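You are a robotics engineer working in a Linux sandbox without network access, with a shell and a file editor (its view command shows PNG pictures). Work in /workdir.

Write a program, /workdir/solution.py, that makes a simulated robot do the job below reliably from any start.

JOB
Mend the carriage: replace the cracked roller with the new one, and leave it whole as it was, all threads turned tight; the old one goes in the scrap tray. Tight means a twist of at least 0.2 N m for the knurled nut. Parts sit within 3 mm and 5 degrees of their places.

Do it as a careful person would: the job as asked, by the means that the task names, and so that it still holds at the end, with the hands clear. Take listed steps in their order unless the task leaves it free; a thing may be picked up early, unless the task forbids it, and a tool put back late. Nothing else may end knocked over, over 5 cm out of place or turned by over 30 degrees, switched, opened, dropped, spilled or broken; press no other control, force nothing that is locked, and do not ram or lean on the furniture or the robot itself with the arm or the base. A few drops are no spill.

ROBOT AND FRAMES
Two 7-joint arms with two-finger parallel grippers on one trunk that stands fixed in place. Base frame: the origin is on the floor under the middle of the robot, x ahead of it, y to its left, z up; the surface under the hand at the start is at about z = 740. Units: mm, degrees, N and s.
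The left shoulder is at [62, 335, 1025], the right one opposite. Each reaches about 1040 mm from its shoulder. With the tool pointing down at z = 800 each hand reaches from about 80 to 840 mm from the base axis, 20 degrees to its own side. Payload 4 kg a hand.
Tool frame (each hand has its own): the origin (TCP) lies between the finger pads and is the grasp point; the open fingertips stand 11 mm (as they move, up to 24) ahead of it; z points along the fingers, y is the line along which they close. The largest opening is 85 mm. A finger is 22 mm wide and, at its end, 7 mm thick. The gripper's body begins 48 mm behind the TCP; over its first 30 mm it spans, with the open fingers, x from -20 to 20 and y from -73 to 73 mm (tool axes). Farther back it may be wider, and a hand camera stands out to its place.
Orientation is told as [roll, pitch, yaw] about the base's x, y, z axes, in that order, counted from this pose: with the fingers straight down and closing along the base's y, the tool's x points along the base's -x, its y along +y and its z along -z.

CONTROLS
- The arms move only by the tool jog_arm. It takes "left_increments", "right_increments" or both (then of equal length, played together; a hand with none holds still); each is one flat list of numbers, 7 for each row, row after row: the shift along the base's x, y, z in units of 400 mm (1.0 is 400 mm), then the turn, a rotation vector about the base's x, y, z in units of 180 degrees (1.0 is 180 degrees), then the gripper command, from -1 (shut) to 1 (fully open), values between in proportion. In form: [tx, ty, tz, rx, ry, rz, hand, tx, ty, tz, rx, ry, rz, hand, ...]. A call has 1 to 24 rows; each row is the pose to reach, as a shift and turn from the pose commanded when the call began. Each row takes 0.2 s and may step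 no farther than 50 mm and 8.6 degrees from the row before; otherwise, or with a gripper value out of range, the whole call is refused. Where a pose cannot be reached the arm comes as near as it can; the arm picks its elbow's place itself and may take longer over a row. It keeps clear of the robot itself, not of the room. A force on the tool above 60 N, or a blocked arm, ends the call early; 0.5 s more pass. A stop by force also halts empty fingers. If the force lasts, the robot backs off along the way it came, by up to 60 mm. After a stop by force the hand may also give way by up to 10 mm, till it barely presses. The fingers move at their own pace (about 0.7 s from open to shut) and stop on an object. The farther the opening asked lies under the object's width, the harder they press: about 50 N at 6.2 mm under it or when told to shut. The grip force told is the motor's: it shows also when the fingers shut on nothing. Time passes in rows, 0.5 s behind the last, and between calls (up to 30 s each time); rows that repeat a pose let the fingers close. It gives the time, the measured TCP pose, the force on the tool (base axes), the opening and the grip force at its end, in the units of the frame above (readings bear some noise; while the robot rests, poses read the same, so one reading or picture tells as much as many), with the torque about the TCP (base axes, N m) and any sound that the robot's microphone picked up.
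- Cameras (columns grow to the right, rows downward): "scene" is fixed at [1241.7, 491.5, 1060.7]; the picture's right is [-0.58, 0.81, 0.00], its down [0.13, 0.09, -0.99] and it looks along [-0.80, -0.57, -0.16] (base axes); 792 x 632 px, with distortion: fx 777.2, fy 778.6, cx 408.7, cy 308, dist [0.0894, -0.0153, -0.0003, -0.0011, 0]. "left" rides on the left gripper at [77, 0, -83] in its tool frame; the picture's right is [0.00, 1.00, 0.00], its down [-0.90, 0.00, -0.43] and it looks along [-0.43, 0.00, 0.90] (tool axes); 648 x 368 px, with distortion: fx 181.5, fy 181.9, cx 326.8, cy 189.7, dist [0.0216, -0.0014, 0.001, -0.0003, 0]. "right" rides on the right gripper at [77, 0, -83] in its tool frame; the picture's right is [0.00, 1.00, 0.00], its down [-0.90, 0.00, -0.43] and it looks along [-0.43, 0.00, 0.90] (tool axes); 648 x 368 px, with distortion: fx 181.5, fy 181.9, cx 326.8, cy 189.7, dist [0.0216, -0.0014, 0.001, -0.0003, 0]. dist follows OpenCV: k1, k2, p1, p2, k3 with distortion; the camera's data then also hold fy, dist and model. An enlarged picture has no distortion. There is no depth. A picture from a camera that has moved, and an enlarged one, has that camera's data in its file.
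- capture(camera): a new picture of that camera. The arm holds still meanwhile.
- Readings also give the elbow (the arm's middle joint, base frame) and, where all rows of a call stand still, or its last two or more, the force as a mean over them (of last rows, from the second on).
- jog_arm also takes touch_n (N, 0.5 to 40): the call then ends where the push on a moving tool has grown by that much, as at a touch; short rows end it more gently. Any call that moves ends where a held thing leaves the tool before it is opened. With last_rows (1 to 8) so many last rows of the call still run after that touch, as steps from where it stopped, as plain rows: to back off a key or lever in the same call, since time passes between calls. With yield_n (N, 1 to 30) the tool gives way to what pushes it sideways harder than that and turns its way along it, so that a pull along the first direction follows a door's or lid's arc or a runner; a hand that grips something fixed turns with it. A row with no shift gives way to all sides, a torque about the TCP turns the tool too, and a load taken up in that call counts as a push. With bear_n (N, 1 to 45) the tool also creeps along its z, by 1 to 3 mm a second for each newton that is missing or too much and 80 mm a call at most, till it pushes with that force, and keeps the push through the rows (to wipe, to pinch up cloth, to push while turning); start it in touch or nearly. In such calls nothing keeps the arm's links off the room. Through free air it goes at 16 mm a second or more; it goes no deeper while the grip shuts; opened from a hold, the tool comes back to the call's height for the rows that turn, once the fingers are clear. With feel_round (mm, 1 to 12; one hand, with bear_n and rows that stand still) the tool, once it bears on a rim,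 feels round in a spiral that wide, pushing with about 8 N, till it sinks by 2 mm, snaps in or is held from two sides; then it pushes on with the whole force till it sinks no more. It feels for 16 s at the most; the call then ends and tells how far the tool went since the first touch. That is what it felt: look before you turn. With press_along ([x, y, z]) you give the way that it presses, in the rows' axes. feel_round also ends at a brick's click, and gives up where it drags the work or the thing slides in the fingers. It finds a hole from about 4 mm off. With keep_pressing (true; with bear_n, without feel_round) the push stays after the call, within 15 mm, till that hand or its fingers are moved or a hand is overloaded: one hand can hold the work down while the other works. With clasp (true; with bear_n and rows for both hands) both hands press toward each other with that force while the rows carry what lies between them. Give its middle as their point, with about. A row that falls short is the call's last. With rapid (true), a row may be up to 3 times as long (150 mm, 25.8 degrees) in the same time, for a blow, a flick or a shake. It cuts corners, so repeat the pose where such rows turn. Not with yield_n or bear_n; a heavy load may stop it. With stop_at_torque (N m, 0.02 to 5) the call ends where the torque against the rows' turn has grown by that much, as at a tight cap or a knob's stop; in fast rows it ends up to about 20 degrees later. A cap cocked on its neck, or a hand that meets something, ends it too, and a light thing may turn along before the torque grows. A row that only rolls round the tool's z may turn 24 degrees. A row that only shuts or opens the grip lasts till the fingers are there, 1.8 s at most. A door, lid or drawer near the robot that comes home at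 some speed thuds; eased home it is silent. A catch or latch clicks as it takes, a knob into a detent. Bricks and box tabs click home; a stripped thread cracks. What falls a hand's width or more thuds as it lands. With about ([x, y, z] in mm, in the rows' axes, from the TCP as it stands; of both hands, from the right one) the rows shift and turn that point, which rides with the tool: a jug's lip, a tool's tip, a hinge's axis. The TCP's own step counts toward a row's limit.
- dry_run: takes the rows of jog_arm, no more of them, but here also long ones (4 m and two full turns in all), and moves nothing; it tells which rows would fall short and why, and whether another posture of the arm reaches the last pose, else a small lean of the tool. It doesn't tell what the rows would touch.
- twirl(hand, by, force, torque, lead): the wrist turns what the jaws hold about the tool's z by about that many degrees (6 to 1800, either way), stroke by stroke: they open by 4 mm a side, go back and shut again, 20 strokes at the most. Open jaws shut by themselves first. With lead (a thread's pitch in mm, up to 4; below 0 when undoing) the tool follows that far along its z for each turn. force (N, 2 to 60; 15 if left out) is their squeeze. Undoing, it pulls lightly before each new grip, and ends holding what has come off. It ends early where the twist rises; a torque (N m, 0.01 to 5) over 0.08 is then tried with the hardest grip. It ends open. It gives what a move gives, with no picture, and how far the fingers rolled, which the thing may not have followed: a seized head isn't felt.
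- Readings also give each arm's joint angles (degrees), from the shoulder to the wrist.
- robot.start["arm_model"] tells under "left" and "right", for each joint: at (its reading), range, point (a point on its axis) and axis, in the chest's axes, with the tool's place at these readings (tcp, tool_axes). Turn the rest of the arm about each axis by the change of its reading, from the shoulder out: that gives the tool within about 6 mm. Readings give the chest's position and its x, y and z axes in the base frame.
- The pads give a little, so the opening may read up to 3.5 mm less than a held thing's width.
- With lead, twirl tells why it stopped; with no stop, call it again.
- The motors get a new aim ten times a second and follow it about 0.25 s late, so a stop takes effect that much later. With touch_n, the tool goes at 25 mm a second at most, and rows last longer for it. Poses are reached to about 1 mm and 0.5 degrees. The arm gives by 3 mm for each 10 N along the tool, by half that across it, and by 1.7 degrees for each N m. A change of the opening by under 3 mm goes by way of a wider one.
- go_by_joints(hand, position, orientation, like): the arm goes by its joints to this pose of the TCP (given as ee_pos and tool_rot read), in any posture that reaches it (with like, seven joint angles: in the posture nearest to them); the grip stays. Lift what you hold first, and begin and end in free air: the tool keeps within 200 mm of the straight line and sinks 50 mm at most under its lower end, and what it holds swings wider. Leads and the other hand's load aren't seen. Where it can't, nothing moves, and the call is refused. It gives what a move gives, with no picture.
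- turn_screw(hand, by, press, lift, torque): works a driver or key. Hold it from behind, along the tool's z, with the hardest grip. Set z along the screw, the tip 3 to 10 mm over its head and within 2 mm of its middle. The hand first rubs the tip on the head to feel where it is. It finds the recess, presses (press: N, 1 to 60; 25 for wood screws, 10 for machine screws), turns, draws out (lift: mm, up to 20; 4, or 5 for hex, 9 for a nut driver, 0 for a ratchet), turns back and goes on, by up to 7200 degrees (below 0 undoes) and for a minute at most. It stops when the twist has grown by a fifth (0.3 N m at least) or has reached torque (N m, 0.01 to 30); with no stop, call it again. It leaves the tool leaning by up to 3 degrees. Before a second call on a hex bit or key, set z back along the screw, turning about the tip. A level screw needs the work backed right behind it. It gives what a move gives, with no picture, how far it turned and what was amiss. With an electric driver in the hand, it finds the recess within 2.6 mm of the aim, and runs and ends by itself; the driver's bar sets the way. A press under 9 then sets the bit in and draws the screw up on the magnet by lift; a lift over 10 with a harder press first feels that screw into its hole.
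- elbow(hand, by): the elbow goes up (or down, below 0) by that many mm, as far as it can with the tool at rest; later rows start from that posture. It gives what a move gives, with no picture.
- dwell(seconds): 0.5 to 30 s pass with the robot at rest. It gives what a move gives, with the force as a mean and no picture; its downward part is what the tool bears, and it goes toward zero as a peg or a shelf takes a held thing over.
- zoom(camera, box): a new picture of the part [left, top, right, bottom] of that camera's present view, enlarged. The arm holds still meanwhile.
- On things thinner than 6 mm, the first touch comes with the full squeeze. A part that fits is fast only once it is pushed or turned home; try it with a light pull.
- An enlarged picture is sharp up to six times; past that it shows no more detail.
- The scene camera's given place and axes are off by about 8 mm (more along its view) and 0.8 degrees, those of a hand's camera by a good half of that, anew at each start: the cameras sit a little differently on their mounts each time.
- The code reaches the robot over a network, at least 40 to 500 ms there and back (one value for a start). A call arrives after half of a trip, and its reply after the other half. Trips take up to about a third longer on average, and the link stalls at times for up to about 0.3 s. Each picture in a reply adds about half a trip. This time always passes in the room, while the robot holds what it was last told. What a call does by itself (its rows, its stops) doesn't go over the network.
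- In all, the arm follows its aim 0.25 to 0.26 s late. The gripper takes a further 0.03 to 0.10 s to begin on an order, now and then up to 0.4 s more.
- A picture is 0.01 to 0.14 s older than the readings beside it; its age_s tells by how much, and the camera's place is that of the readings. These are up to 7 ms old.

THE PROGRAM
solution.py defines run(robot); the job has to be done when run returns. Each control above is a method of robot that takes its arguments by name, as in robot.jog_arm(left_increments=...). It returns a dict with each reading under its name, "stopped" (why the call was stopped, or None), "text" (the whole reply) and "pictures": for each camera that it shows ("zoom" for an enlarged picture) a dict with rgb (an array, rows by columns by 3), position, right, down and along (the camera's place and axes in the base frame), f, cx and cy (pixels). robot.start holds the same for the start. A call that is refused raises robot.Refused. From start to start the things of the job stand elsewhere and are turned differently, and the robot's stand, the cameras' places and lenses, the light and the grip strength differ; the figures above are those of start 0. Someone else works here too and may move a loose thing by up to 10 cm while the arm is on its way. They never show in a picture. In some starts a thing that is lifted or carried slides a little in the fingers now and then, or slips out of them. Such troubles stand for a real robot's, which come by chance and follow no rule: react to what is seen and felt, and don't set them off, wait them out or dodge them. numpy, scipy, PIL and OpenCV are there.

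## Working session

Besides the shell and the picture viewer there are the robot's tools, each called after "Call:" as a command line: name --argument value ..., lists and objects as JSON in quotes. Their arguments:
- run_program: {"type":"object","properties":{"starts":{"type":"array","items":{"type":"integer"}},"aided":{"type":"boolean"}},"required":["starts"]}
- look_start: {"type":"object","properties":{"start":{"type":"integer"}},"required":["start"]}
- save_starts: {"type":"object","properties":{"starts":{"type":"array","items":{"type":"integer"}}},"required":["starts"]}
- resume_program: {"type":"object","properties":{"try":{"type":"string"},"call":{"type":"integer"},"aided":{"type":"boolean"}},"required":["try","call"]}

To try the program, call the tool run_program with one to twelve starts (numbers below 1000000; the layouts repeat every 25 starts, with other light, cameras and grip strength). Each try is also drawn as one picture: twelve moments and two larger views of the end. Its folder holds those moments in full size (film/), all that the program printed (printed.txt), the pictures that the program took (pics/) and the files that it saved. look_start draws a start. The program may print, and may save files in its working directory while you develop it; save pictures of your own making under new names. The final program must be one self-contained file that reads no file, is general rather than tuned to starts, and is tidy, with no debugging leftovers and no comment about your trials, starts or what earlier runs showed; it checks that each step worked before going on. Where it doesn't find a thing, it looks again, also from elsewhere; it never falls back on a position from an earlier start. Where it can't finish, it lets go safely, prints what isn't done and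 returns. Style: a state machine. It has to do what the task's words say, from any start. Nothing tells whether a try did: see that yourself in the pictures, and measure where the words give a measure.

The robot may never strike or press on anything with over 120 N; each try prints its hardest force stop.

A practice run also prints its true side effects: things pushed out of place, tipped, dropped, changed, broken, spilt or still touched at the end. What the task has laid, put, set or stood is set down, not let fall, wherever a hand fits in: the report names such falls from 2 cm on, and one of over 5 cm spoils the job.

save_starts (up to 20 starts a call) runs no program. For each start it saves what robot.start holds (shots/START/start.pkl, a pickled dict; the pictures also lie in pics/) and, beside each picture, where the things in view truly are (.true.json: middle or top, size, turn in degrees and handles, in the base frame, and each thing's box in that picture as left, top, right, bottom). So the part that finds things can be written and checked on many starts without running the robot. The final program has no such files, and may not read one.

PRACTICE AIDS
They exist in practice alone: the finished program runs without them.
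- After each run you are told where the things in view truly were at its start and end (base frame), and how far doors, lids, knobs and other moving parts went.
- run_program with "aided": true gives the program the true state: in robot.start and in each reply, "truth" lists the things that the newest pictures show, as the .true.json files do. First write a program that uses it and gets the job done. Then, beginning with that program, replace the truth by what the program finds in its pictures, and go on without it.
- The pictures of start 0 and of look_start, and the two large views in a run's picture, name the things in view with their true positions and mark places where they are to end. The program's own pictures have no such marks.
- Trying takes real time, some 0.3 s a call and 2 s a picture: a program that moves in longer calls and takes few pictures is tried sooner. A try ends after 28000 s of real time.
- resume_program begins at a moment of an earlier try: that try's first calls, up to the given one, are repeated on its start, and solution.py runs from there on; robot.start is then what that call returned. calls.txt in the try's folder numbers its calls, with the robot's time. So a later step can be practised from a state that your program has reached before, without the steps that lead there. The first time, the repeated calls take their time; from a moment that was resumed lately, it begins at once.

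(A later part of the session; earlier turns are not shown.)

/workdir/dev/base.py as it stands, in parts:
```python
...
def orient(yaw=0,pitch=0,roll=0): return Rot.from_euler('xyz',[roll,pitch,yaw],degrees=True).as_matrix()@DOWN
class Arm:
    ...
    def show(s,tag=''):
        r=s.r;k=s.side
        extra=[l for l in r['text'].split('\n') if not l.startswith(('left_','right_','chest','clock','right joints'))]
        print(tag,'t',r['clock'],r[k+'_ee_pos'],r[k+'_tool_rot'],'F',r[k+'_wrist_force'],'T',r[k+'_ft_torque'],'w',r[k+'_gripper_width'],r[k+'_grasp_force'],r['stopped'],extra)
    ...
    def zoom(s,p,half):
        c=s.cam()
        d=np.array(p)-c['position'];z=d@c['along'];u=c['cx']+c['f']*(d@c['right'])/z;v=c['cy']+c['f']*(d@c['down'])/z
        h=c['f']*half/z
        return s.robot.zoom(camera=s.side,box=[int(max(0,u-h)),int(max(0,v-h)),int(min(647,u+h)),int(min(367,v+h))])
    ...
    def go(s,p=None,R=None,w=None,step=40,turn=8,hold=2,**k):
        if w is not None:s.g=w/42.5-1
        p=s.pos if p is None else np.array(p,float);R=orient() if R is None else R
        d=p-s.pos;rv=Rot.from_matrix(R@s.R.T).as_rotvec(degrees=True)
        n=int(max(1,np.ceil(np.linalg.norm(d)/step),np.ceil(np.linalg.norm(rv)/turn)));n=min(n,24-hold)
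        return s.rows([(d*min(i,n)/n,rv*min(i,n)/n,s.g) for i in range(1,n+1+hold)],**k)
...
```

View /tmp/a.png

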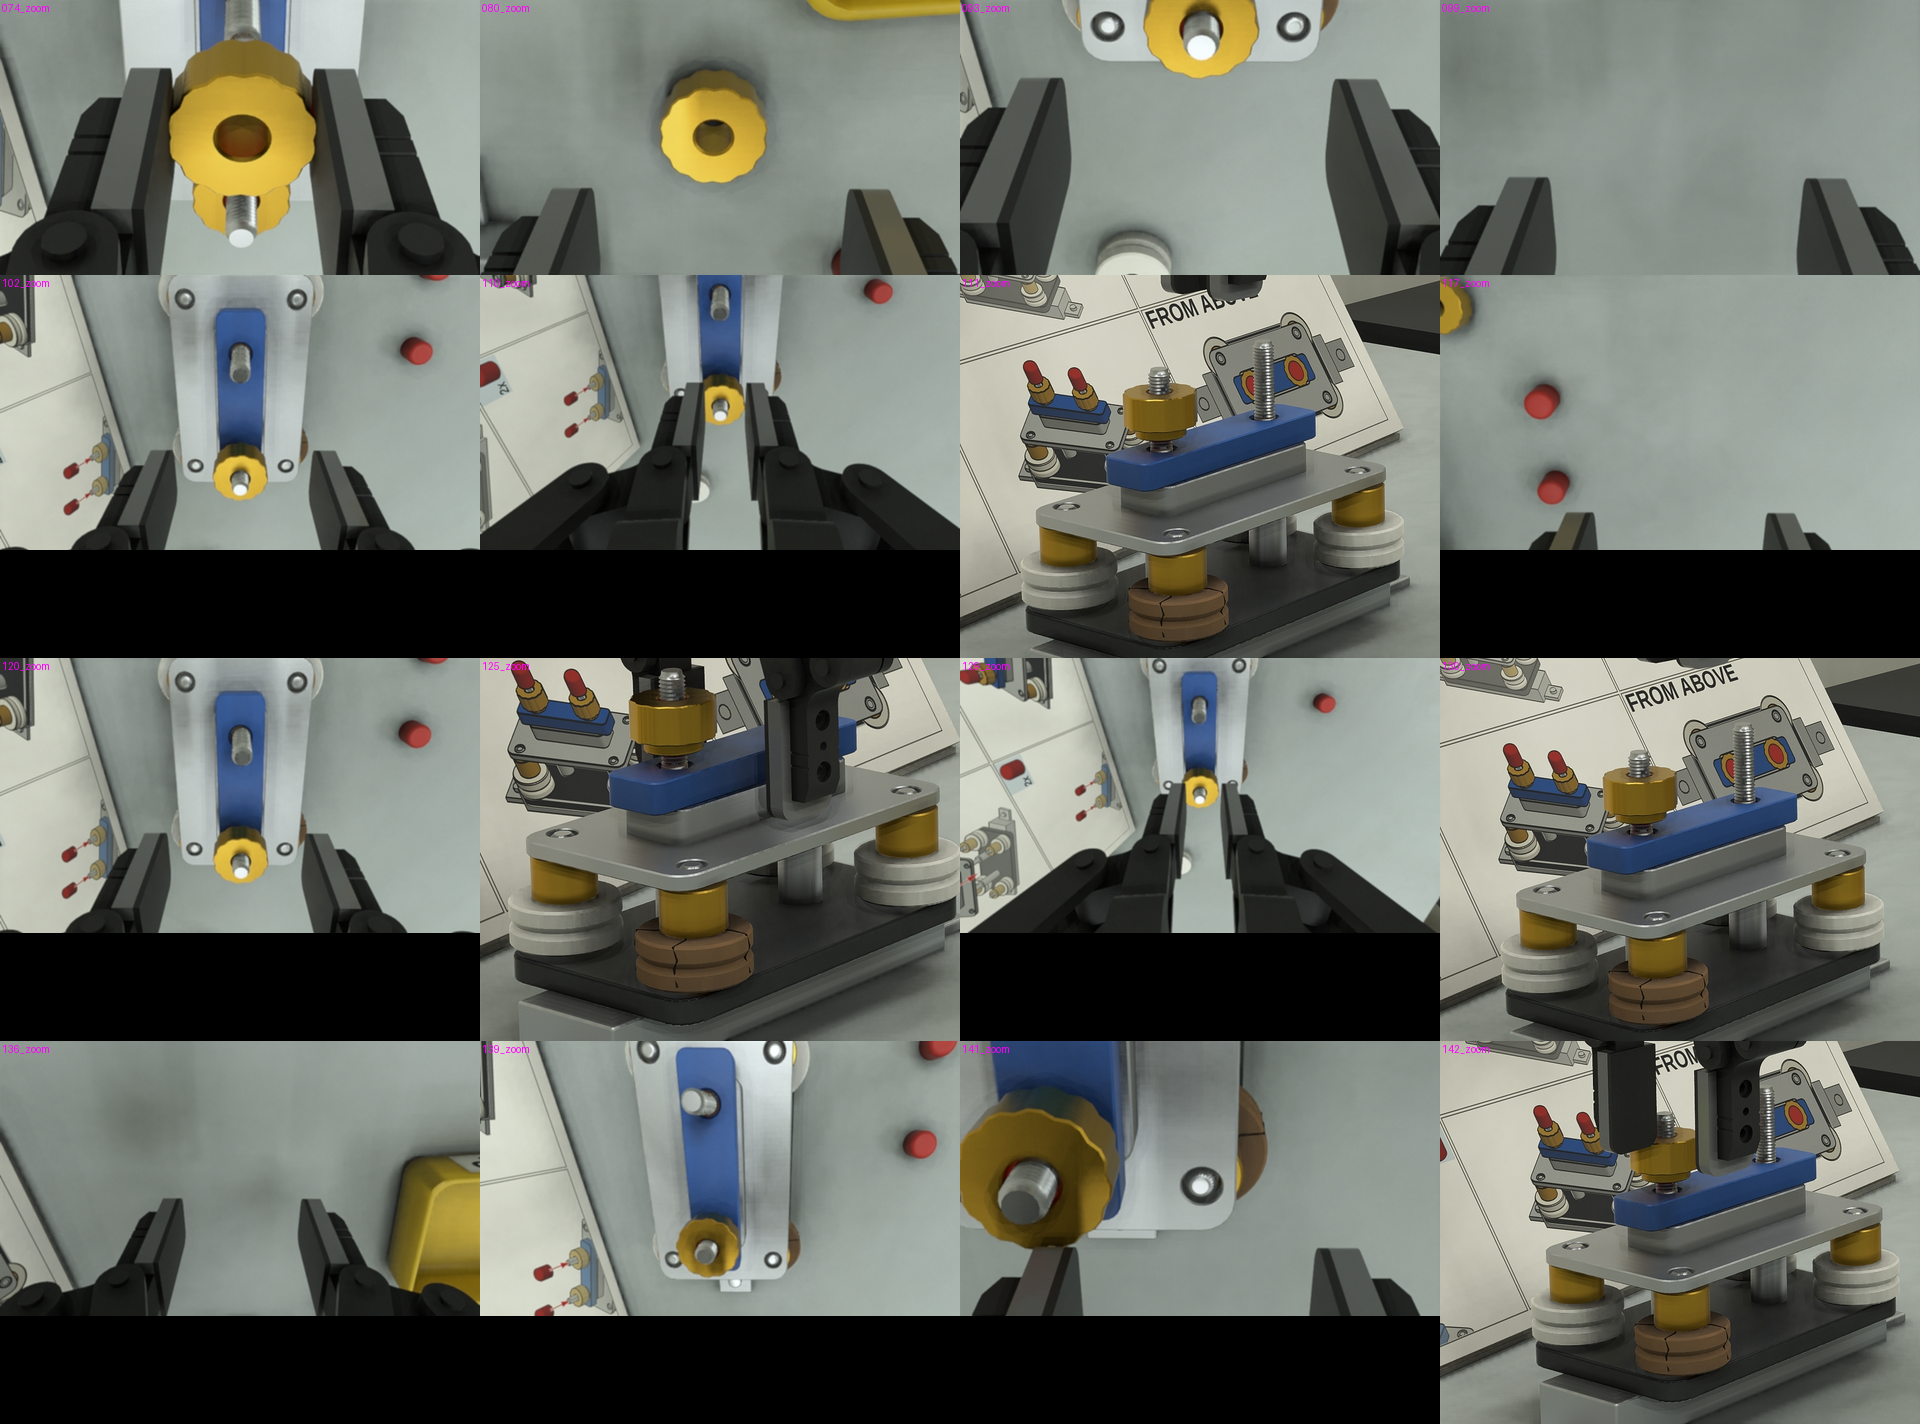

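```bash
cd /workdir; python3 - <<'E'
import pickle,numpy as np
for i in range(12):
    s=pickle.load(open(f'shots/{i}/start.pkl','rb'));c=s['pictures']['right'];k=s['pictures']['scene']
    print(i,np.round(c['position']-s['right_ee_pos']),np.round(c['along'],2),c['f'],c['cx'],c['cy'],'scene',k['position'],k['f'])
E
cat > dev/e4.py <<'E'
def run(robot):
    a=Arm(robot,'right');l=Arm(robot,'left')
    T=robot.start['truth']
    c=np.array([t['centre'] for t in T if t['name']=='carriage cover'][0]);c[2]=0
    log=[]
    def keep(tag,r):
        for k,p in r['pictures'].items(): log.append(dict(tag=tag,pic=p,pos=a.pos,R=a.R,w=a.width,truth=r['truth']))
    l.go([400,420,1120],hold=0);l.show('left')
    a.r=l.r
    if a.pos[2]<1080:a.go([*a.pos[:2],1090],hold=0)
    a.go([450,-80,1090]);a.show();keep('survey',robot.capture(camera='right'));keep('surveyz',robot.zoom(camera='right',box=[170,90,480,270]))
    a.go([620,20,1050]);a.show();keep('survey',robot.capture(camera='right'))
    for off,yaw,pitch in (((0,0,905),0,0),((0,0,905),-90,0),((-20,-40,990),-135,0),((0,0,905),-180,20),((0,0,905),-270,0),((0,0,905),-180,0)):
        a.go(c+off,orient(yaw,pitch));a.show();print(a.r['right_joint angles'])
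        keep('calib',a.zoom(c+[0,0,845],48));keep('wide',robot.capture(camera='right'))
    pickle.dump(log,open('log.pkl','wb'))
E
cat dev/base.py dev/e4.py > solution.py
```

```text
0 [-77.   0.  83.] [ 0.43 -0.   -0.9 ] 181.5 326.8 189.7 scene [1241.7  491.5 1060.7] 777.2
1 [-77.  -0.  83.] [ 0.43  0.   -0.9 ] 181.5 326.8 189.7 scene [1236.1  495.3 1073.4] 853.4
2 [-77.  -0.  83.] [ 0.43 -0.   -0.9 ] 181.5 326.8 189.7 scene [1082.8  652.9 1119.2] 853.4
3 [-76.   0.  83.] [ 0.43  0.   -0.9 ] 181.5 326.8 189.7 scene [1337.7   68.1 1277. ] 720.1
4 [-77.  -0.  83.] [ 0.43  0.   -0.9 ] 181.5 326.8 189.7 scene [1215.5  296.7 1095.2] 853.4
5 [-77.   0.  84.] [ 0.43 -0.   -0.9 ] 181.5 326.8 189.7 scene [ 112.2  682.5 1242.9] 853.4
6 [-77.   0.  83.] [ 0.43  0.   -0.9 ] 181.5 326.8 189.7 scene [1183.1  446.9 1081.6] 795.1
7 [-77.  -0.  83.] [ 0.43 -0.   -0.9 ] 181.5 326.8 189.7 scene [ 943.5  580.1 1177.4] 853.4
8 [-77.   0.  83.] [ 0.43  0.   -0.9 ] 181.5 326.8 189.7 scene [1117.5  303.9 1262.2] 853.4
9 [-77.  -0.  83.] [ 0.43  0.   -0.9 ] 181.5 326.8 189.7 scene [1374.5  386.  1155.4] 773.8
10 [-77.  -0.  84.] [ 0.43 -0.   -0.9 ] 181.5 326.8 189.7 scene [1216.4  190.7 1127.8] 832.2
11 [-77.   0.  83.] [ 0.43  0.   -0.9 ] 181.5 326.8 189.7 scene [1252.9  352.7 1165.4] 781.7
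```

Call:
run_program --starts '[0,1,2,4,8,9]' --aided true

```text
start 0: the program ran to its end; ended at 34 s after 25 calls; force stops 0; side effects: none; picture: runs/005_start0/film.png
truly, at the start (base frame, mm): roller middle [822.0, -137.0, 747.0], turned -26.0 degrees; brass collar middle [668.0, -80.0, 789.0], turned -180.0 degrees; roller middle [572.0, -80.0, 775.0], turned -180.0 degrees; brass collar middle [572.0, -80.0, 789.0], turned -180.0 degrees; roller middle [668.0, -134.0, 775.0], turned -180.0 degrees; brass collar middle [668.0, -134.0, 789.0], turned -180.0 degrees; roller middle [572.0, -134.0, 775.0], turned -180.0 degrees; brass collar middle [572.0, -134.0, 789.0], turned -180.0 degrees; carriage cover middle [620.0, -107.0, 804.0], turned -180.0 degrees; belt clamp middle [620.0, -107.0, 817.0], turned -180.0 degrees; knurled nut middle [647.0, -107.0, 830.0], turned -180.0 degrees; thread cap middle [647.0, -107.0, 852.0], turned -180.0 degrees; knurled nut middle [593.0, -107.0, 830.0], turned -180.0 degrees; thread cap middle [593.0, -107.0, 852.0], turned -180.0 degrees; cracked roller middle [668.0, -80.0, 775.0], turned -180.0 degrees; scrap tray top [432.0, 37.0, 744.0], turned -86.0 degrees
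truly, at the end (base frame, mm): roller middle [822.0, -137.0, 747.0], turned -26.0 degrees; brass collar middle [668.0, -80.0, 789.0], turned -180.0 degrees; roller middle [572.0, -80.0, 775.0], turned -180.0 degrees; brass collar middle [572.0, -80.0, 789.0], turned -180.0 degrees; roller middle [668.0, -134.0, 775.0], turned -180.0 degrees; brass collar middle [668.0, -134.0, 789.0], turned -180.0 degrees; roller middle [572.0, -134.0, 775.0], turned -180.0 degrees; brass collar middle [572.0, -134.0, 789.0], turned -180.0 degrees; carriage cover middle [620.0, -107.0, 804.0], turned -180.0 degrees; belt clamp middle [620.0, -107.0, 817.0], turned -180.0 degrees; knurled nut middle [647.0, -107.0, 830.0], turned -180.0 degrees; thread cap middle [647.0, -107.0, 852.0], turned -180.0 degrees; knurled nut middle [593.0, -107.0, 830.0], turned -180.0 degrees; thread cap middle [593.0, -107.0, 852.0], turned -180.0 degrees; cracked roller middle [668.0, -80.0, 775.0], turned -180.0 degrees; scrap tray top [432.0, 37.0, 744.0], turned -86.0 degrees
left t 3.3 [400.3, 417.9, 1120.3] [-0.1, -0.2, 0.0] F [-0.6, -0.4, -0.7] T [0.06, 0.01, -0.03] w 85.2 0.0 None ["left joints allow a turn about the tool's z of: [40.0, -360.0]"]
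 t 5.7 [450.8, -80.5, 1092.2] [0.0, -0.1, 0.0] F [0.0, -0.4, -0.7] T [0.0, -0.01, 0.03] w 85.2 0.0 None []
 t 8.8 [614.6, 17.6, 1049.5] [0.1, 0.0, 0.0] F [0.1, -0.1, 0.3] T [0.02, 0.01, -0.01] w 85.2 0.2 None ['right hand out of reach, approached as far as the arm can: row 6 (row 6: joint 4, 6 at its end (1 is at the shoulder); short by 6.0 mm and 0.0 degrees)']
 t 12.1 [618.9, -106.3, 905.9] [0.1, -0.1, 0.0] F [0.2, 0.1, 0.5] T [-0.02, 0.0, -0.01] w 85.2 0.0 None []
[1.0, 55.8, -52.2, 61.2, 41.5, 79.9, 134.4]
 t 17.0 [620.0, -107.9, 903.3] [-0.3, 0.0, -89.9] F [-0.1, 0.1, -0.3] T [-0.01, 0.03, 0.01] w 85.2 0.1 None []
[6.9, 51.1, -33.9, 61.0, 26.5, 75.2, 52.9]
 t 20.3 [599.7, -145.5, 990.1] [0.0, 0.2, -135.2] F [0.3, -0.6, 0.9] T [-0.01, -0.02, 0.0] w 85.2 0.0 None []
[6.9, 40.6, -25.1, 61.4, 16.1, 81.0, 15.8]
 t 23.7 [620.6, -107.7, 905.0] [0.1, 19.9, -179.7] F [-1.4, 0.3, 0.0] T [0.04, 0.02, 0.01] w 85.2 0.1 None []
[21.0, 35.8, -7.9, 87.6, 20.7, 40.7, -40.2]
 t 28.2 [619.5, -107.1, 905.1] [0.1, 0.3, 89.8] F [0.4, -0.7, 1.6] T [-0.02, 0.03, 0.02] w 85.2 0.1 None []
[25.4, 46.4, 8.0, 62.3, -5.9, 71.9, -108.2]
 t 32.7 [619.9, -107.2, 905.2] [-0.1, -0.3, -180.0] F [-0.7, 0.3, 0.1] T [0.01, -0.04, 0.01] w 85.2 0.0 None []
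[16.0, 47.3, -12.2, 61.6, 9.2, 72.2, -27.1]

start 1: the program ran to its end; ended at 30 s after 26 calls; force stops 0; side effects: none; picture: runs/005_start1/film.png
truly, at the start (base frame, mm): roller middle [846.0, -64.0, 747.0], turned 114.0 degrees; brass collar middle [718.0, -80.0, 789.0], turned -180.0 degrees; roller middle [622.0, -80.0, 775.0], turned -180.0 degrees; brass collar middle [622.0, -80.0, 789.0], turned -180.0 degrees; roller middle [718.0, -134.0, 775.0], turned -180.0 degrees; brass collar middle [718.0, -134.0, 789.0], turned -180.0 degrees; roller middle [622.0, -134.0, 775.0], turned -180.0 degrees; brass collar middle [622.0, -134.0, 789.0], turned -180.0 degrees; carriage cover middle [670.0, -107.0, 804.0], turned -180.0 degrees; belt clamp middle [670.0, -107.0, 817.0], turned -180.0 degrees; knurled nut middle [697.0, -107.0, 830.0], turned -180.0 degrees; thread cap middle [697.0, -107.0, 852.0], turned -180.0 degrees; knurled nut middle [643.0, -107.0, 830.0], turned -180.0 degrees; thread cap middle [643.0, -107.0, 852.0], turned -180.0 degrees; cracked roller middle [718.0, -80.0, 775.0], turned -180.0 degrees; scrap tray top [480.0, 4.0, 744.0], turned 164.0 degrees
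truly, at the end (base frame, mm): roller middle [846.0, -64.0, 747.0], turned 114.0 degrees; brass collar middle [718.0, -80.0, 789.0], turned -180.0 degrees; roller middle [622.0, -80.0, 775.0], turned -180.0 degrees; brass collar middle [622.0, -80.0, 789.0], turned -180.0 degrees; roller middle [718.0, -134.0, 775.0], turned -180.0 degrees; brass collar middle [718.0, -134.0, 789.0], turned -180.0 degrees; roller middle [622.0, -134.0, 775.0], turned -180.0 degrees; brass collar middle [622.0, -134.0, 789.0], turned -180.0 degrees; carriage cover middle [670.0, -107.0, 804.0], turned -180.0 degrees; belt clamp middle [670.0, -107.0, 817.0], turned -180.0 degrees; knurled nut middle [697.0, -107.0, 830.0], turned -180.0 degrees; thread cap middle [697.0, -107.0, 852.0], turned -180.0 degrees; knurled nut middle [643.0, -107.0, 830.0], turned -180.0 degrees; thread cap middle [643.0, -107.0, 852.0], turned -180.0 degrees; cracked roller middle [718.0, -80.0, 775.0], turned -180.0 degrees; scrap tray top [480.0, 4.0, 744.0], turned 164.0 degrees
left t 2.6 [399.3, 419.4, 1121.6] [-0.2, -0.1, 0.0] F [-0.5, -0.7, 0.1] T [0.09, 0.03, -0.04] w 85.3 0.1 None ["left joints allow a turn about the tool's z of: [40.0, -360.0]"]
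 t 5.8 [451.0, -79.4, 1088.6] [0.0, 0.0, 0.0] F [-0.1, 0.0, -0.5] T [-0.01, -0.01, 0.04] w 85.4 0.0 None []
 t 8.6 [612.6, 16.7, 1053.0] [0.0, -0.1, 0.0] F [0.3, 0.1, -0.2] T [0.02, 0.01, 0.0] w 85.4 0.2 None ['right hand out of reach, approached as far as the arm can: row 5 (row 5: joint 4, 6 at its end (1 is at the shoulder); short by 8.0 mm and 0.0 degrees)']
 t 11.4 [669.7, -108.4, 903.1] [-0.1, 0.1, 0.0] F [-0.1, 0.7, 0.4] T [0.0, 0.01, 0.01] w 85.4 0.0 None []
[5.2, 61.2, -48.8, 45.6, 41.3, 85.8, 142.2]
 t 15.6 [669.3, -106.5, 905.6] [0.0, 0.1, -90.0] F [-0.3, 0.7, 0.5] T [0.0, -0.05, -0.05] w 85.4 0.0 None []
[9.0, 57.6, -34.0, 45.9, 28.4, 82.4, 57.1]
 t 18.6 [649.8, -148.2, 989.0] [0.0, -0.2, -135.2] F [0.2, 1.2, -0.1] T [0.04, 0.0, 0.04] w 85.4 0.0 None []
[7.9, 48.7, -26.1, 46.0, 19.4, 88.7, 18.5]
 t 21.6 [670.4, -106.5, 906.0] [0.3, 20.1, -179.7] F [-0.4, -0.2, 0.4] T [0.0, -0.01, 0.0] w 85.4 0.2 None []
[17.7, 41.3, -11.2, 77.0, 22.5, 45.8, -38.2]
 t 25.5 [670.1, -106.5, 904.6] [-0.1, 0.2, 90.0] F [-0.1, 0.3, 0.1] T [-0.01, -0.02, 0.02] w 85.4 0.0 None []
[22.0, 53.9, 5.5, 46.8, -4.3, 79.4, -108.0]
 t 29.5 [669.8, -107.4, 904.3] [0.0, -0.2, -180.0] F [0.1, 0.0, 0.1] T [0.02, 0.01, -0.05] w 85.4 0.0 None []
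[15.3, 55.0, -13.4, 46.0, 11.0, 80.1, -25.0]

start 2: the program ran to its end; ended at 25 s after 25 calls; force stops 0; side effects: none; picture: runs/005_start2/film.png
truly, at the start (base frame, mm): roller middle [759.0, 66.0, 747.0], turned -43.0 degrees; brass collar middle [668.0, -30.0, 789.0], turned 180.0 degrees; roller middle [572.0, -30.0, 775.0], turned -180.0 degrees; brass collar middle [572.0, -30.0, 789.0], turned 180.0 degrees; roller middle [668.0, -84.0, 775.0], turned -180.0 degrees; brass collar middle [668.0, -84.0, 789.0], turned 180.0 degrees; roller middle [572.0, -84.0, 775.0], turned -180.0 degrees; brass collar middle [572.0, -84.0, 789.0], turned 180.0 degrees; carriage cover middle [620.0, -57.0, 804.0], turned -180.0 degrees; belt clamp middle [620.0, -57.0, 817.0], turned -180.0 degrees; knurled nut middle [647.0, -57.0, 830.0], turned -180.0 degrees; thread cap middle [647.0, -57.0, 852.0], turned -180.0 degrees; knurled nut middle [593.0, -57.0, 830.0], turned 180.0 degrees; thread cap middle [593.0, -57.0, 852.0], turned -180.0 degrees; cracked roller middle [668.0, -30.0, 775.0], turned -180.0 degrees; scrap tray top [441.0, 35.0, 744.0], turned -177.0 degrees
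truly, at the end (base frame, mm): roller middle [759.0, 66.0, 747.0], turned -43.0 degrees; brass collar middle [668.0, -30.0, 789.0], turned 180.0 degrees; roller middle [572.0, -30.0, 775.0], turned -180.0 degrees; brass collar middle [572.0, -30.0, 789.0], turned 180.0 degrees; roller middle [668.0, -84.0, 775.0], turned -180.0 degrees; brass collar middle [668.0, -84.0, 789.0], turned 180.0 degrees; roller middle [572.0, -84.0, 775.0], turned -180.0 degrees; brass collar middle [572.0, -84.0, 789.0], turned 180.0 degrees; carriage cover middle [620.0, -57.0, 804.0], turned -180.0 degrees; belt clamp middle [620.0, -57.0, 817.0], turned -180.0 degrees; knurled nut middle [647.0, -57.0, 830.0], turned -180.0 degrees; thread cap middle [647.0, -57.0, 852.0], turned -180.0 degrees; knurled nut middle [593.0, -57.0, 830.0], turned 180.0 degrees; thread cap middle [593.0, -57.0, 852.0], turned -180.0 degrees; cracked roller middle [668.0, -30.0, 775.0], turned -180.0 degrees; scrap tray top [441.0, 35.0, 744.0], turned -177.0 degrees
left t 3.3 [400.9, 418.4, 1119.9] [0.0, 0.0, 0.0] F [-0.1, 0.6, 0.0] T [0.02, -0.01, 0.02] w 85.6 0.0 None ["left joints allow a turn about the tool's z of: [40.0, -360.0]"]
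 t 4.8 [450.1, -78.9, 1089.8] [0.0, 0.0, 0.0] F [0.0, -0.3, 0.0] T [0.02, 0.03, -0.04] w 85.3 0.1 None []
 t 7.0 [615.0, 15.9, 1050.8] [0.1, 0.0, 0.0] F [-0.1, -0.5, 0.2] T [0.01, -0.06, -0.01] w 85.3 0.0 None ['right hand out of reach, approached as far as the arm can: row 6 (row 6: joint 4 at its end (1 is at the shoulder); short by 6.0 mm and 0.0 degrees)']
 t 9.4 [620.0, -57.0, 905.0] [0.0, 0.0, 0.0] F [0.3, 0.5, 0.6] T [-0.01, 0.02, -0.02] w 85.3 0.1 None []
[13.2, 53.4, -32.6, 55.1, 26.3, 77.7, 140.0]
 t 12.9 [619.6, -56.7, 905.0] [-0.3, 0.1, -89.9] F [0.4, -0.6, 1.1] T [0.0, 0.01, 0.01] w 85.3 0.1 None []
[20.2, 50.6, -13.8, 55.2, 10.8, 75.5, 58.3]
 t 15.3 [600.0, -96.8, 990.3] [0.3, -0.2, -135.2] F [0.5, 0.1, -0.2] T [-0.06, -0.01, -0.01] w 85.3 0.0 None []
[21.5, 41.4, -4.3, 56.3, 3.2, 82.6, 19.6]
 t 17.8 [619.3, -57.1, 905.4] [-0.3, 20.1, -179.8] F [-0.7, -0.9, 0.1] T [0.04, -0.02, 0.01] w 85.3 0.0 None []
[37.7, 37.9, 11.8, 83.3, 3.4, 41.6, -31.5]
 t 21.3 [620.6, -56.6, 904.5] [0.5, 0.0, 89.8] F [0.0, -0.2, -0.7] T [-0.02, -0.01, 0.0] w 85.3 0.1 None []
[36.9, 51.3, 27.4, 55.7, -21.8, 77.7, -104.2]
 t 24.8 [620.1, -57.2, 905.2] [-0.3, 0.0, -179.9] F [-0.3, -0.7, -0.3] T [0.0, 0.02, -0.02] w 85.3 0.0 None []
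[28.8, 49.4, 7.2, 56.2, -5.9, 74.6, -22.4]

start 4: the program ran to its end; ended at 38 s after 26 calls; force stops 0; side effects: none; picture: runs/005_start4/film.png
truly, at the start (base frame, mm): roller middle [697.0, -228.0, 747.0], turned -79.0 degrees; brass collar middle [668.0, -80.0, 789.0], turned -180.0 degrees; roller middle [572.0, -80.0, 775.0], turned -180.0 degrees; brass collar middle [572.0, -80.0, 789.0], turned -180.0 degrees; roller middle [668.0, -134.0, 775.0], turned -180.0 degrees; brass collar middle [668.0, -134.0, 789.0], turned -180.0 degrees; roller middle [572.0, -134.0, 775.0], turned -180.0 degrees; brass collar middle [572.0, -134.0, 789.0], turned -180.0 degrees; carriage cover middle [620.0, -107.0, 804.0], turned -180.0 degrees; belt clamp middle [620.0, -107.0, 817.0], turned -180.0 degrees; knurled nut middle [647.0, -107.0, 830.0], turned -180.0 degrees; thread cap middle [647.0, -107.0, 852.0], turned -180.0 degrees; knurled nut middle [593.0, -107.0, 830.0], turned -180.0 degrees; thread cap middle [593.0, -107.0, 852.0], turned -180.0 degrees; cracked roller middle [668.0, -80.0, 775.0], turned -180.0 degrees; scrap tray top [447.0, -190.0, 744.0], turned -154.0 degrees
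truly, at the end (base frame, mm): roller middle [697.0, -228.0, 747.0], turned -79.0 degrees; brass collar middle [668.0, -80.0, 789.0], turned -180.0 degrees; roller middle [572.0, -80.0, 775.0], turned -180.0 degrees; brass collar middle [572.0, -80.0, 789.0], turned -180.0 degrees; roller middle [668.0, -134.0, 775.0], turned -180.0 degrees; brass collar middle [668.0, -134.0, 789.0], turned -180.0 degrees; roller middle [572.0, -134.0, 775.0], turned -180.0 degrees; brass collar middle [572.0, -134.0, 789.0], turned -180.0 degrees; carriage cover middle [620.0, -107.0, 804.0], turned -180.0 degrees; belt clamp middle [620.0, -107.0, 817.0], turned -180.0 degrees; knurled nut middle [647.0, -107.0, 830.0], turned -180.0 degrees; thread cap middle [647.0, -107.0, 852.0], turned -180.0 degrees; knurled nut middle [593.0, -107.0, 830.0], turned -180.0 degrees; thread cap middle [593.0, -107.0, 852.0], turned -180.0 degrees; cracked roller middle [668.0, -80.0, 775.0], turned -180.0 degrees; scrap tray top [447.0, -190.0, 744.0], turned -154.0 degrees
left t 3.9 [400.5, 418.9, 1115.9] [0.0, 0.0, 0.1] F [-0.2, 0.0, -0.6] T [0.02, -0.01, -0.01] w 84.8 0.2 None ["left joints allow a turn about the tool's z of: [40.0, -360.0]"]
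 t 7.3 [451.2, -80.9, 1090.4] [0.0, 0.0, 0.0] F [0.2, 0.4, -0.3] T [-0.02, 0.0, 0.03] w 85.3 0.1 None []
 t 10.8 [613.8, 17.1, 1049.5] [0.1, 0.1, 0.0] F [0.6, 0.1, -0.9] T [-0.02, -0.01, 0.03] w 85.3 0.0 None ['right hand out of reach, approached as far as the arm can: row 6 (row 6: joint 4, 6 at its end (1 is at the shoulder); short by 7.0 mm and 0.0 degrees)']
 t 14.2 [616.8, -107.4, 908.0] [0.0, -0.1, 0.0] F [-0.9, -0.6, 0.1] T [-0.03, 0.01, -0.03] w 85.3 0.0 None []
[-0.9, 57.7, -58.8, 61.6, 46.8, 82.4, 131.6]
 t 19.5 [621.7, -105.0, 904.9] [0.0, 0.0, -90.1] F [-0.2, 0.7, 0.0] T [0.0, -0.04, -0.01] w 85.3 0.0 None []
[4.4, 53.2, -42.0, 60.4, 33.3, 77.2, 48.8]
 t 23.1 [598.8, -146.2, 989.0] [-0.1, 0.0, -135.0] F [-0.1, -0.4, 0.2] T [0.02, 0.0, -0.02] w 85.3 0.1 None []
[3.2, 42.3, -33.8, 61.3, 22.0, 82.3, 12.3]
 t 26.8 [620.9, -107.5, 906.9] [-0.3, 19.8, 180.0] F [-0.3, 0.9, 0.1] T [-0.03, 0.01, 0.01] w 85.3 0.1 None []
[15.9, 36.5, -16.1, 87.2, 27.6, 42.5, -45.5]
 t 31.6 [620.2, -106.6, 903.2] [0.3, 0.3, 90.2] F [-1.0, -0.7, 0.4] T [-0.02, 0.01, 0.0] w 85.3 0.0 None []
[21.8, 46.8, 0.2, 61.7, 0.0, 71.8, -111.5]
 t 36.4 [618.9, -107.1, 905.1] [0.0, -0.1, 179.9] F [-0.3, -0.2, 0.2] T [-0.02, 0.0, 0.0] w 85.3 0.0 None []
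[12.4, 48.2, -20.6, 61.7, 15.9, 72.7, -31.4]

start 8: the program ran to its end; ended at 31 s after 25 calls; force stops 0; side effects: none; picture: runs/005_start8/film.png
truly, at the start (base frame, mm): roller middle [656.0, -126.0, 747.0], turned 43.0 degrees; brass collar middle [668.0, -30.0, 789.0], turned 180.0 degrees; roller middle [572.0, -30.0, 775.0], turned -180.0 degrees; brass collar middle [572.0, -30.0, 789.0], turned 180.0 degrees; roller middle [668.0, -84.0, 775.0], turned -180.0 degrees; brass collar middle [668.0, -84.0, 789.0], turned 180.0 degrees; roller middle [572.0, -84.0, 775.0], turned -180.0 degrees; brass collar middle [572.0, -84.0, 789.0], turned 180.0 degrees; carriage cover middle [620.0, -57.0, 804.0], turned -180.0 degrees; belt clamp middle [620.0, -57.0, 817.0], turned -180.0 degrees; knurled nut middle [647.0, -57.0, 830.0], turned -180.0 degrees; thread cap middle [647.0, -57.0, 852.0], turned -180.0 degrees; knurled nut middle [593.0, -57.0, 830.0], turned 180.0 degrees; thread cap middle [593.0, -57.0, 852.0], turned -180.0 degrees; cracked roller middle [668.0, -30.0, 775.0], turned -180.0 degrees; scrap tray top [277.0, -108.0, 744.0], turned -178.0 degrees
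truly, at the end (base frame, mm): roller middle [656.0, -126.0, 747.0], turned 43.0 degrees; brass collar middle [668.0, -30.0, 789.0], turned 180.0 degrees; roller middle [572.0, -30.0, 775.0], turned -180.0 degrees; brass collar middle [572.0, -30.0, 789.0], turned 180.0 degrees; roller middle [668.0, -84.0, 775.0], turned -180.0 degrees; brass collar middle [668.0, -84.0, 789.0], turned 180.0 degrees; roller middle [572.0, -84.0, 775.0], turned -180.0 degrees; brass collar middle [572.0, -84.0, 789.0], turned 180.0 degrees; carriage cover middle [620.0, -57.0, 804.0], turned -180.0 degrees; belt clamp middle [620.0, -57.0, 817.0], turned -180.0 degrees; knurled nut middle [647.0, -57.0, 830.0], turned -180.0 degrees; thread cap middle [647.0, -57.0, 852.0], turned -180.0 degrees; knurled nut middle [593.0, -57.0, 830.0], turned 180.0 degrees; thread cap middle [593.0, -57.0, 852.0], turned -180.0 degrees; cracked roller middle [668.0, -30.0, 775.0], turned -180.0 degrees; scrap tray top [277.0, -108.0, 744.0], turned -178.0 degrees
left t 2.8 [399.6, 420.5, 1120.2] [-0.2, -0.2, -0.1] F [-0.2, -0.6, 0.1] T [0.04, 0.0, 0.01] w 85.3 0.1 None ["left joints allow a turn about the tool's z of: [40.0, -360.0]"]
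 t 4.8 [449.9, -80.3, 1088.7] [0.0, -0.1, 0.0] F [0.1, -0.1, -0.2] T [0.01, 0.0, 0.03] w 85.0 0.0 None []
 t 7.8 [612.8, 17.2, 1052.0] [0.1, 0.0, 0.0] F [-0.9, -0.2, 0.0] T [0.07, -0.03, -0.03] w 85.0 0.1 None ['right hand out of reach, approached as far as the arm can: row 6 (row 6: joint 4, 6 at its end (1 is at the shoulder); short by 7.0 mm and 0.0 degrees)']
 t 10.7 [619.9, -59.3, 905.6] [-0.1, 0.0, 0.0] F [0.3, 0.1, 0.3] T [-0.02, 0.03, -0.02] w 85.0 0.0 None []
[8.5, 56.8, -46.9, 54.9, 38.2, 81.3, 134.2]
 t 15.4 [620.7, -54.8, 904.3] [0.0, 0.1, -89.9] F [0.5, 0.5, -0.1] T [0.0, -0.02, 0.01] w 85.0 0.0 None []
[14.9, 52.7, -28.1, 54.8, 22.5, 76.9, 51.9]
 t 18.6 [599.6, -97.3, 990.4] [0.0, 0.1, -135.1] F [0.2, 0.4, 0.7] T [-0.02, 0.02, -0.03] w 85.0 0.1 None []
[13.8, 42.8, -21.5, 56.3, 14.5, 83.1, 13.2]
 t 21.9 [620.5, -56.6, 905.3] [-0.2, 19.8, -180.0] F [0.1, 0.7, 0.1] T [-0.02, -0.03, 0.0] w 85.0 0.0 None []
[28.7, 38.3, -3.4, 82.2, 17.5, 43.6, -42.1]
 t 26.2 [620.1, -57.1, 905.3] [0.2, 0.3, 90.1] F [-0.2, 0.6, -0.2] T [-0.04, -0.01, 0.01] w 85.0 0.0 None []
[31.2, 49.8, 12.8, 55.7, -9.9, 75.7, -110.2]
 t 30.6 [619.9, -57.2, 904.3] [0.0, -0.3, 180.0] F [0.0, 0.9, 0.6] T [0.02, 0.0, -0.02] w 85.0 0.1 None []
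[22.4, 50.2, -8.1, 55.3, 6.3, 75.2, -29.3]

start 9: the program ran to its end; ended at 27 s after 25 calls; force stops 0; side effects: none; picture: runs/005_start9/film.png
truly, at the start (base frame, mm): roller middle [906.0, 62.0, 747.0], turned 30.0 degrees; brass collar middle [718.0, -80.0, 789.0], turned -180.0 degrees; roller middle [622.0, -80.0, 775.0], turned -180.0 degrees; brass collar middle [622.0, -80.0, 789.0], turned -180.0 degrees; roller middle [718.0, -134.0, 775.0], turned -180.0 degrees; brass collar middle [718.0, -134.0, 789.0], turned -180.0 degrees; roller middle [622.0, -134.0, 775.0], turned -180.0 degrees; brass collar middle [622.0, -134.0, 789.0], turned -180.0 degrees; carriage cover middle [670.0, -107.0, 804.0], turned -180.0 degrees; belt clamp middle [670.0, -107.0, 817.0], turned -180.0 degrees; knurled nut middle [697.0, -107.0, 830.0], turned -180.0 degrees; thread cap middle [697.0, -107.0, 852.0], turned -180.0 degrees; knurled nut middle [643.0, -107.0, 830.0], turned -180.0 degrees; thread cap middle [643.0, -107.0, 852.0], turned -180.0 degrees; cracked roller middle [718.0, -80.0, 775.0], turned -180.0 degrees; scrap tray top [421.0, -155.0, 744.0], turned 172.0 degrees
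truly, at the end (base frame, mm): roller middle [906.0, 62.0, 747.0], turned 30.0 degrees; brass collar middle [718.0, -80.0, 789.0], turned -180.0 degrees; roller middle [622.0, -80.0, 775.0], turned -180.0 degrees; brass collar middle [622.0, -80.0, 789.0], turned -180.0 degrees; roller middle [718.0, -134.0, 775.0], turned -180.0 degrees; brass collar middle [718.0, -134.0, 789.0], turned -180.0 degrees; roller middle [622.0, -134.0, 775.0], turned -180.0 degrees; brass collar middle [622.0, -134.0, 789.0], turned -180.0 degrees; carriage cover middle [670.0, -107.0, 804.0], turned -180.0 degrees; belt clamp middle [670.0, -107.0, 817.0], turned -180.0 degrees; knurled nut middle [697.0, -107.0, 830.0], turned -180.0 degrees; thread cap middle [697.0, -107.0, 852.0], turned -180.0 degrees; knurled nut middle [643.0, -107.0, 830.0], turned -180.0 degrees; thread cap middle [643.0, -107.0, 852.0], turned -180.0 degrees; cracked roller middle [718.0, -80.0, 775.0], turned -180.0 degrees; scrap tray top [421.0, -155.0, 744.0], turned 172.0 degrees
left t 3.0 [400.1, 422.6, 1120.5] [-0.2, -0.2, 0.0] F [-1.1, -0.1, 0.2] T [0.02, -0.01, -0.01] w 85.1 0.1 None ["left joints allow a turn about the tool's z of: [40.0, -360.0]"]
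 t 4.9 [447.3, -80.2, 1091.3] [0.0, 0.0, 0.1] F [1.0, 0.5, 0.1] T [0.0, -0.01, 0.01] w 84.8 0.2 None []
 t 7.3 [617.9, 16.7, 1047.2] [0.2, -0.1, 0.0] F [-0.6, -0.2, 0.1] T [0.01, -0.02, 0.03] w 84.8 0.1 None ['right hand out of reach, approached as far as the arm can: row 6 (row 6: joint 4 at its end (1 is at the shoulder); short by 5.0 mm and 0.0 degrees)']
 t 9.9 [670.7, -105.9, 905.3] [0.0, -0.1, 0.1] F [0.2, -0.2, -0.3] T [-0.01, 0.01, 0.01] w 84.8 0.1 None []
[4.9, 61.9, -51.6, 45.0, 43.8, 86.8, 141.4]
 t 13.8 [670.5, -107.2, 907.1] [-0.3, -0.1, -90.0] F [-0.4, -0.5, -0.1] T [0.04, 0.0, 0.0] w 84.8 0.0 None []
[8.4, 58.6, -36.9, 44.6, 31.0, 84.1, 56.5]
 t 16.4 [649.4, -146.8, 990.0] [0.1, 0.0, -135.1] F [-0.4, 0.6, -0.2] T [-0.02, 0.0, 0.01] w 84.8 0.1 None []
[6.4, 49.2, -31.2, 46.3, 23.3, 89.0, 16.5]
 t 19.2 [670.3, -107.0, 904.9] [-0.2, 20.0, -179.9] F [0.1, 0.2, 0.1] T [-0.03, 0.01, 0.01] w 84.8 0.0 None []
[15.6, 41.8, -14.7, 77.1, 25.2, 46.1, -40.1]
 t 22.9 [669.8, -107.4, 905.1] [0.3, 0.0, 89.7] F [-0.2, -0.9, 1.0] T [-0.02, -0.03, -0.01] w 84.8 0.1 None []
[20.1, 54.2, 0.6, 46.2, -0.6, 79.9, -110.0]
 t 26.8 [669.4, -105.9, 904.7] [0.3, 0.1, -179.8] F [1.1, -1.0, -1.0] T [0.0, 0.02, -0.04] w 84.8 0.0 None []
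[14.3, 55.2, -17.4, 46.2, 14.7, 80.2, -26.8]
```

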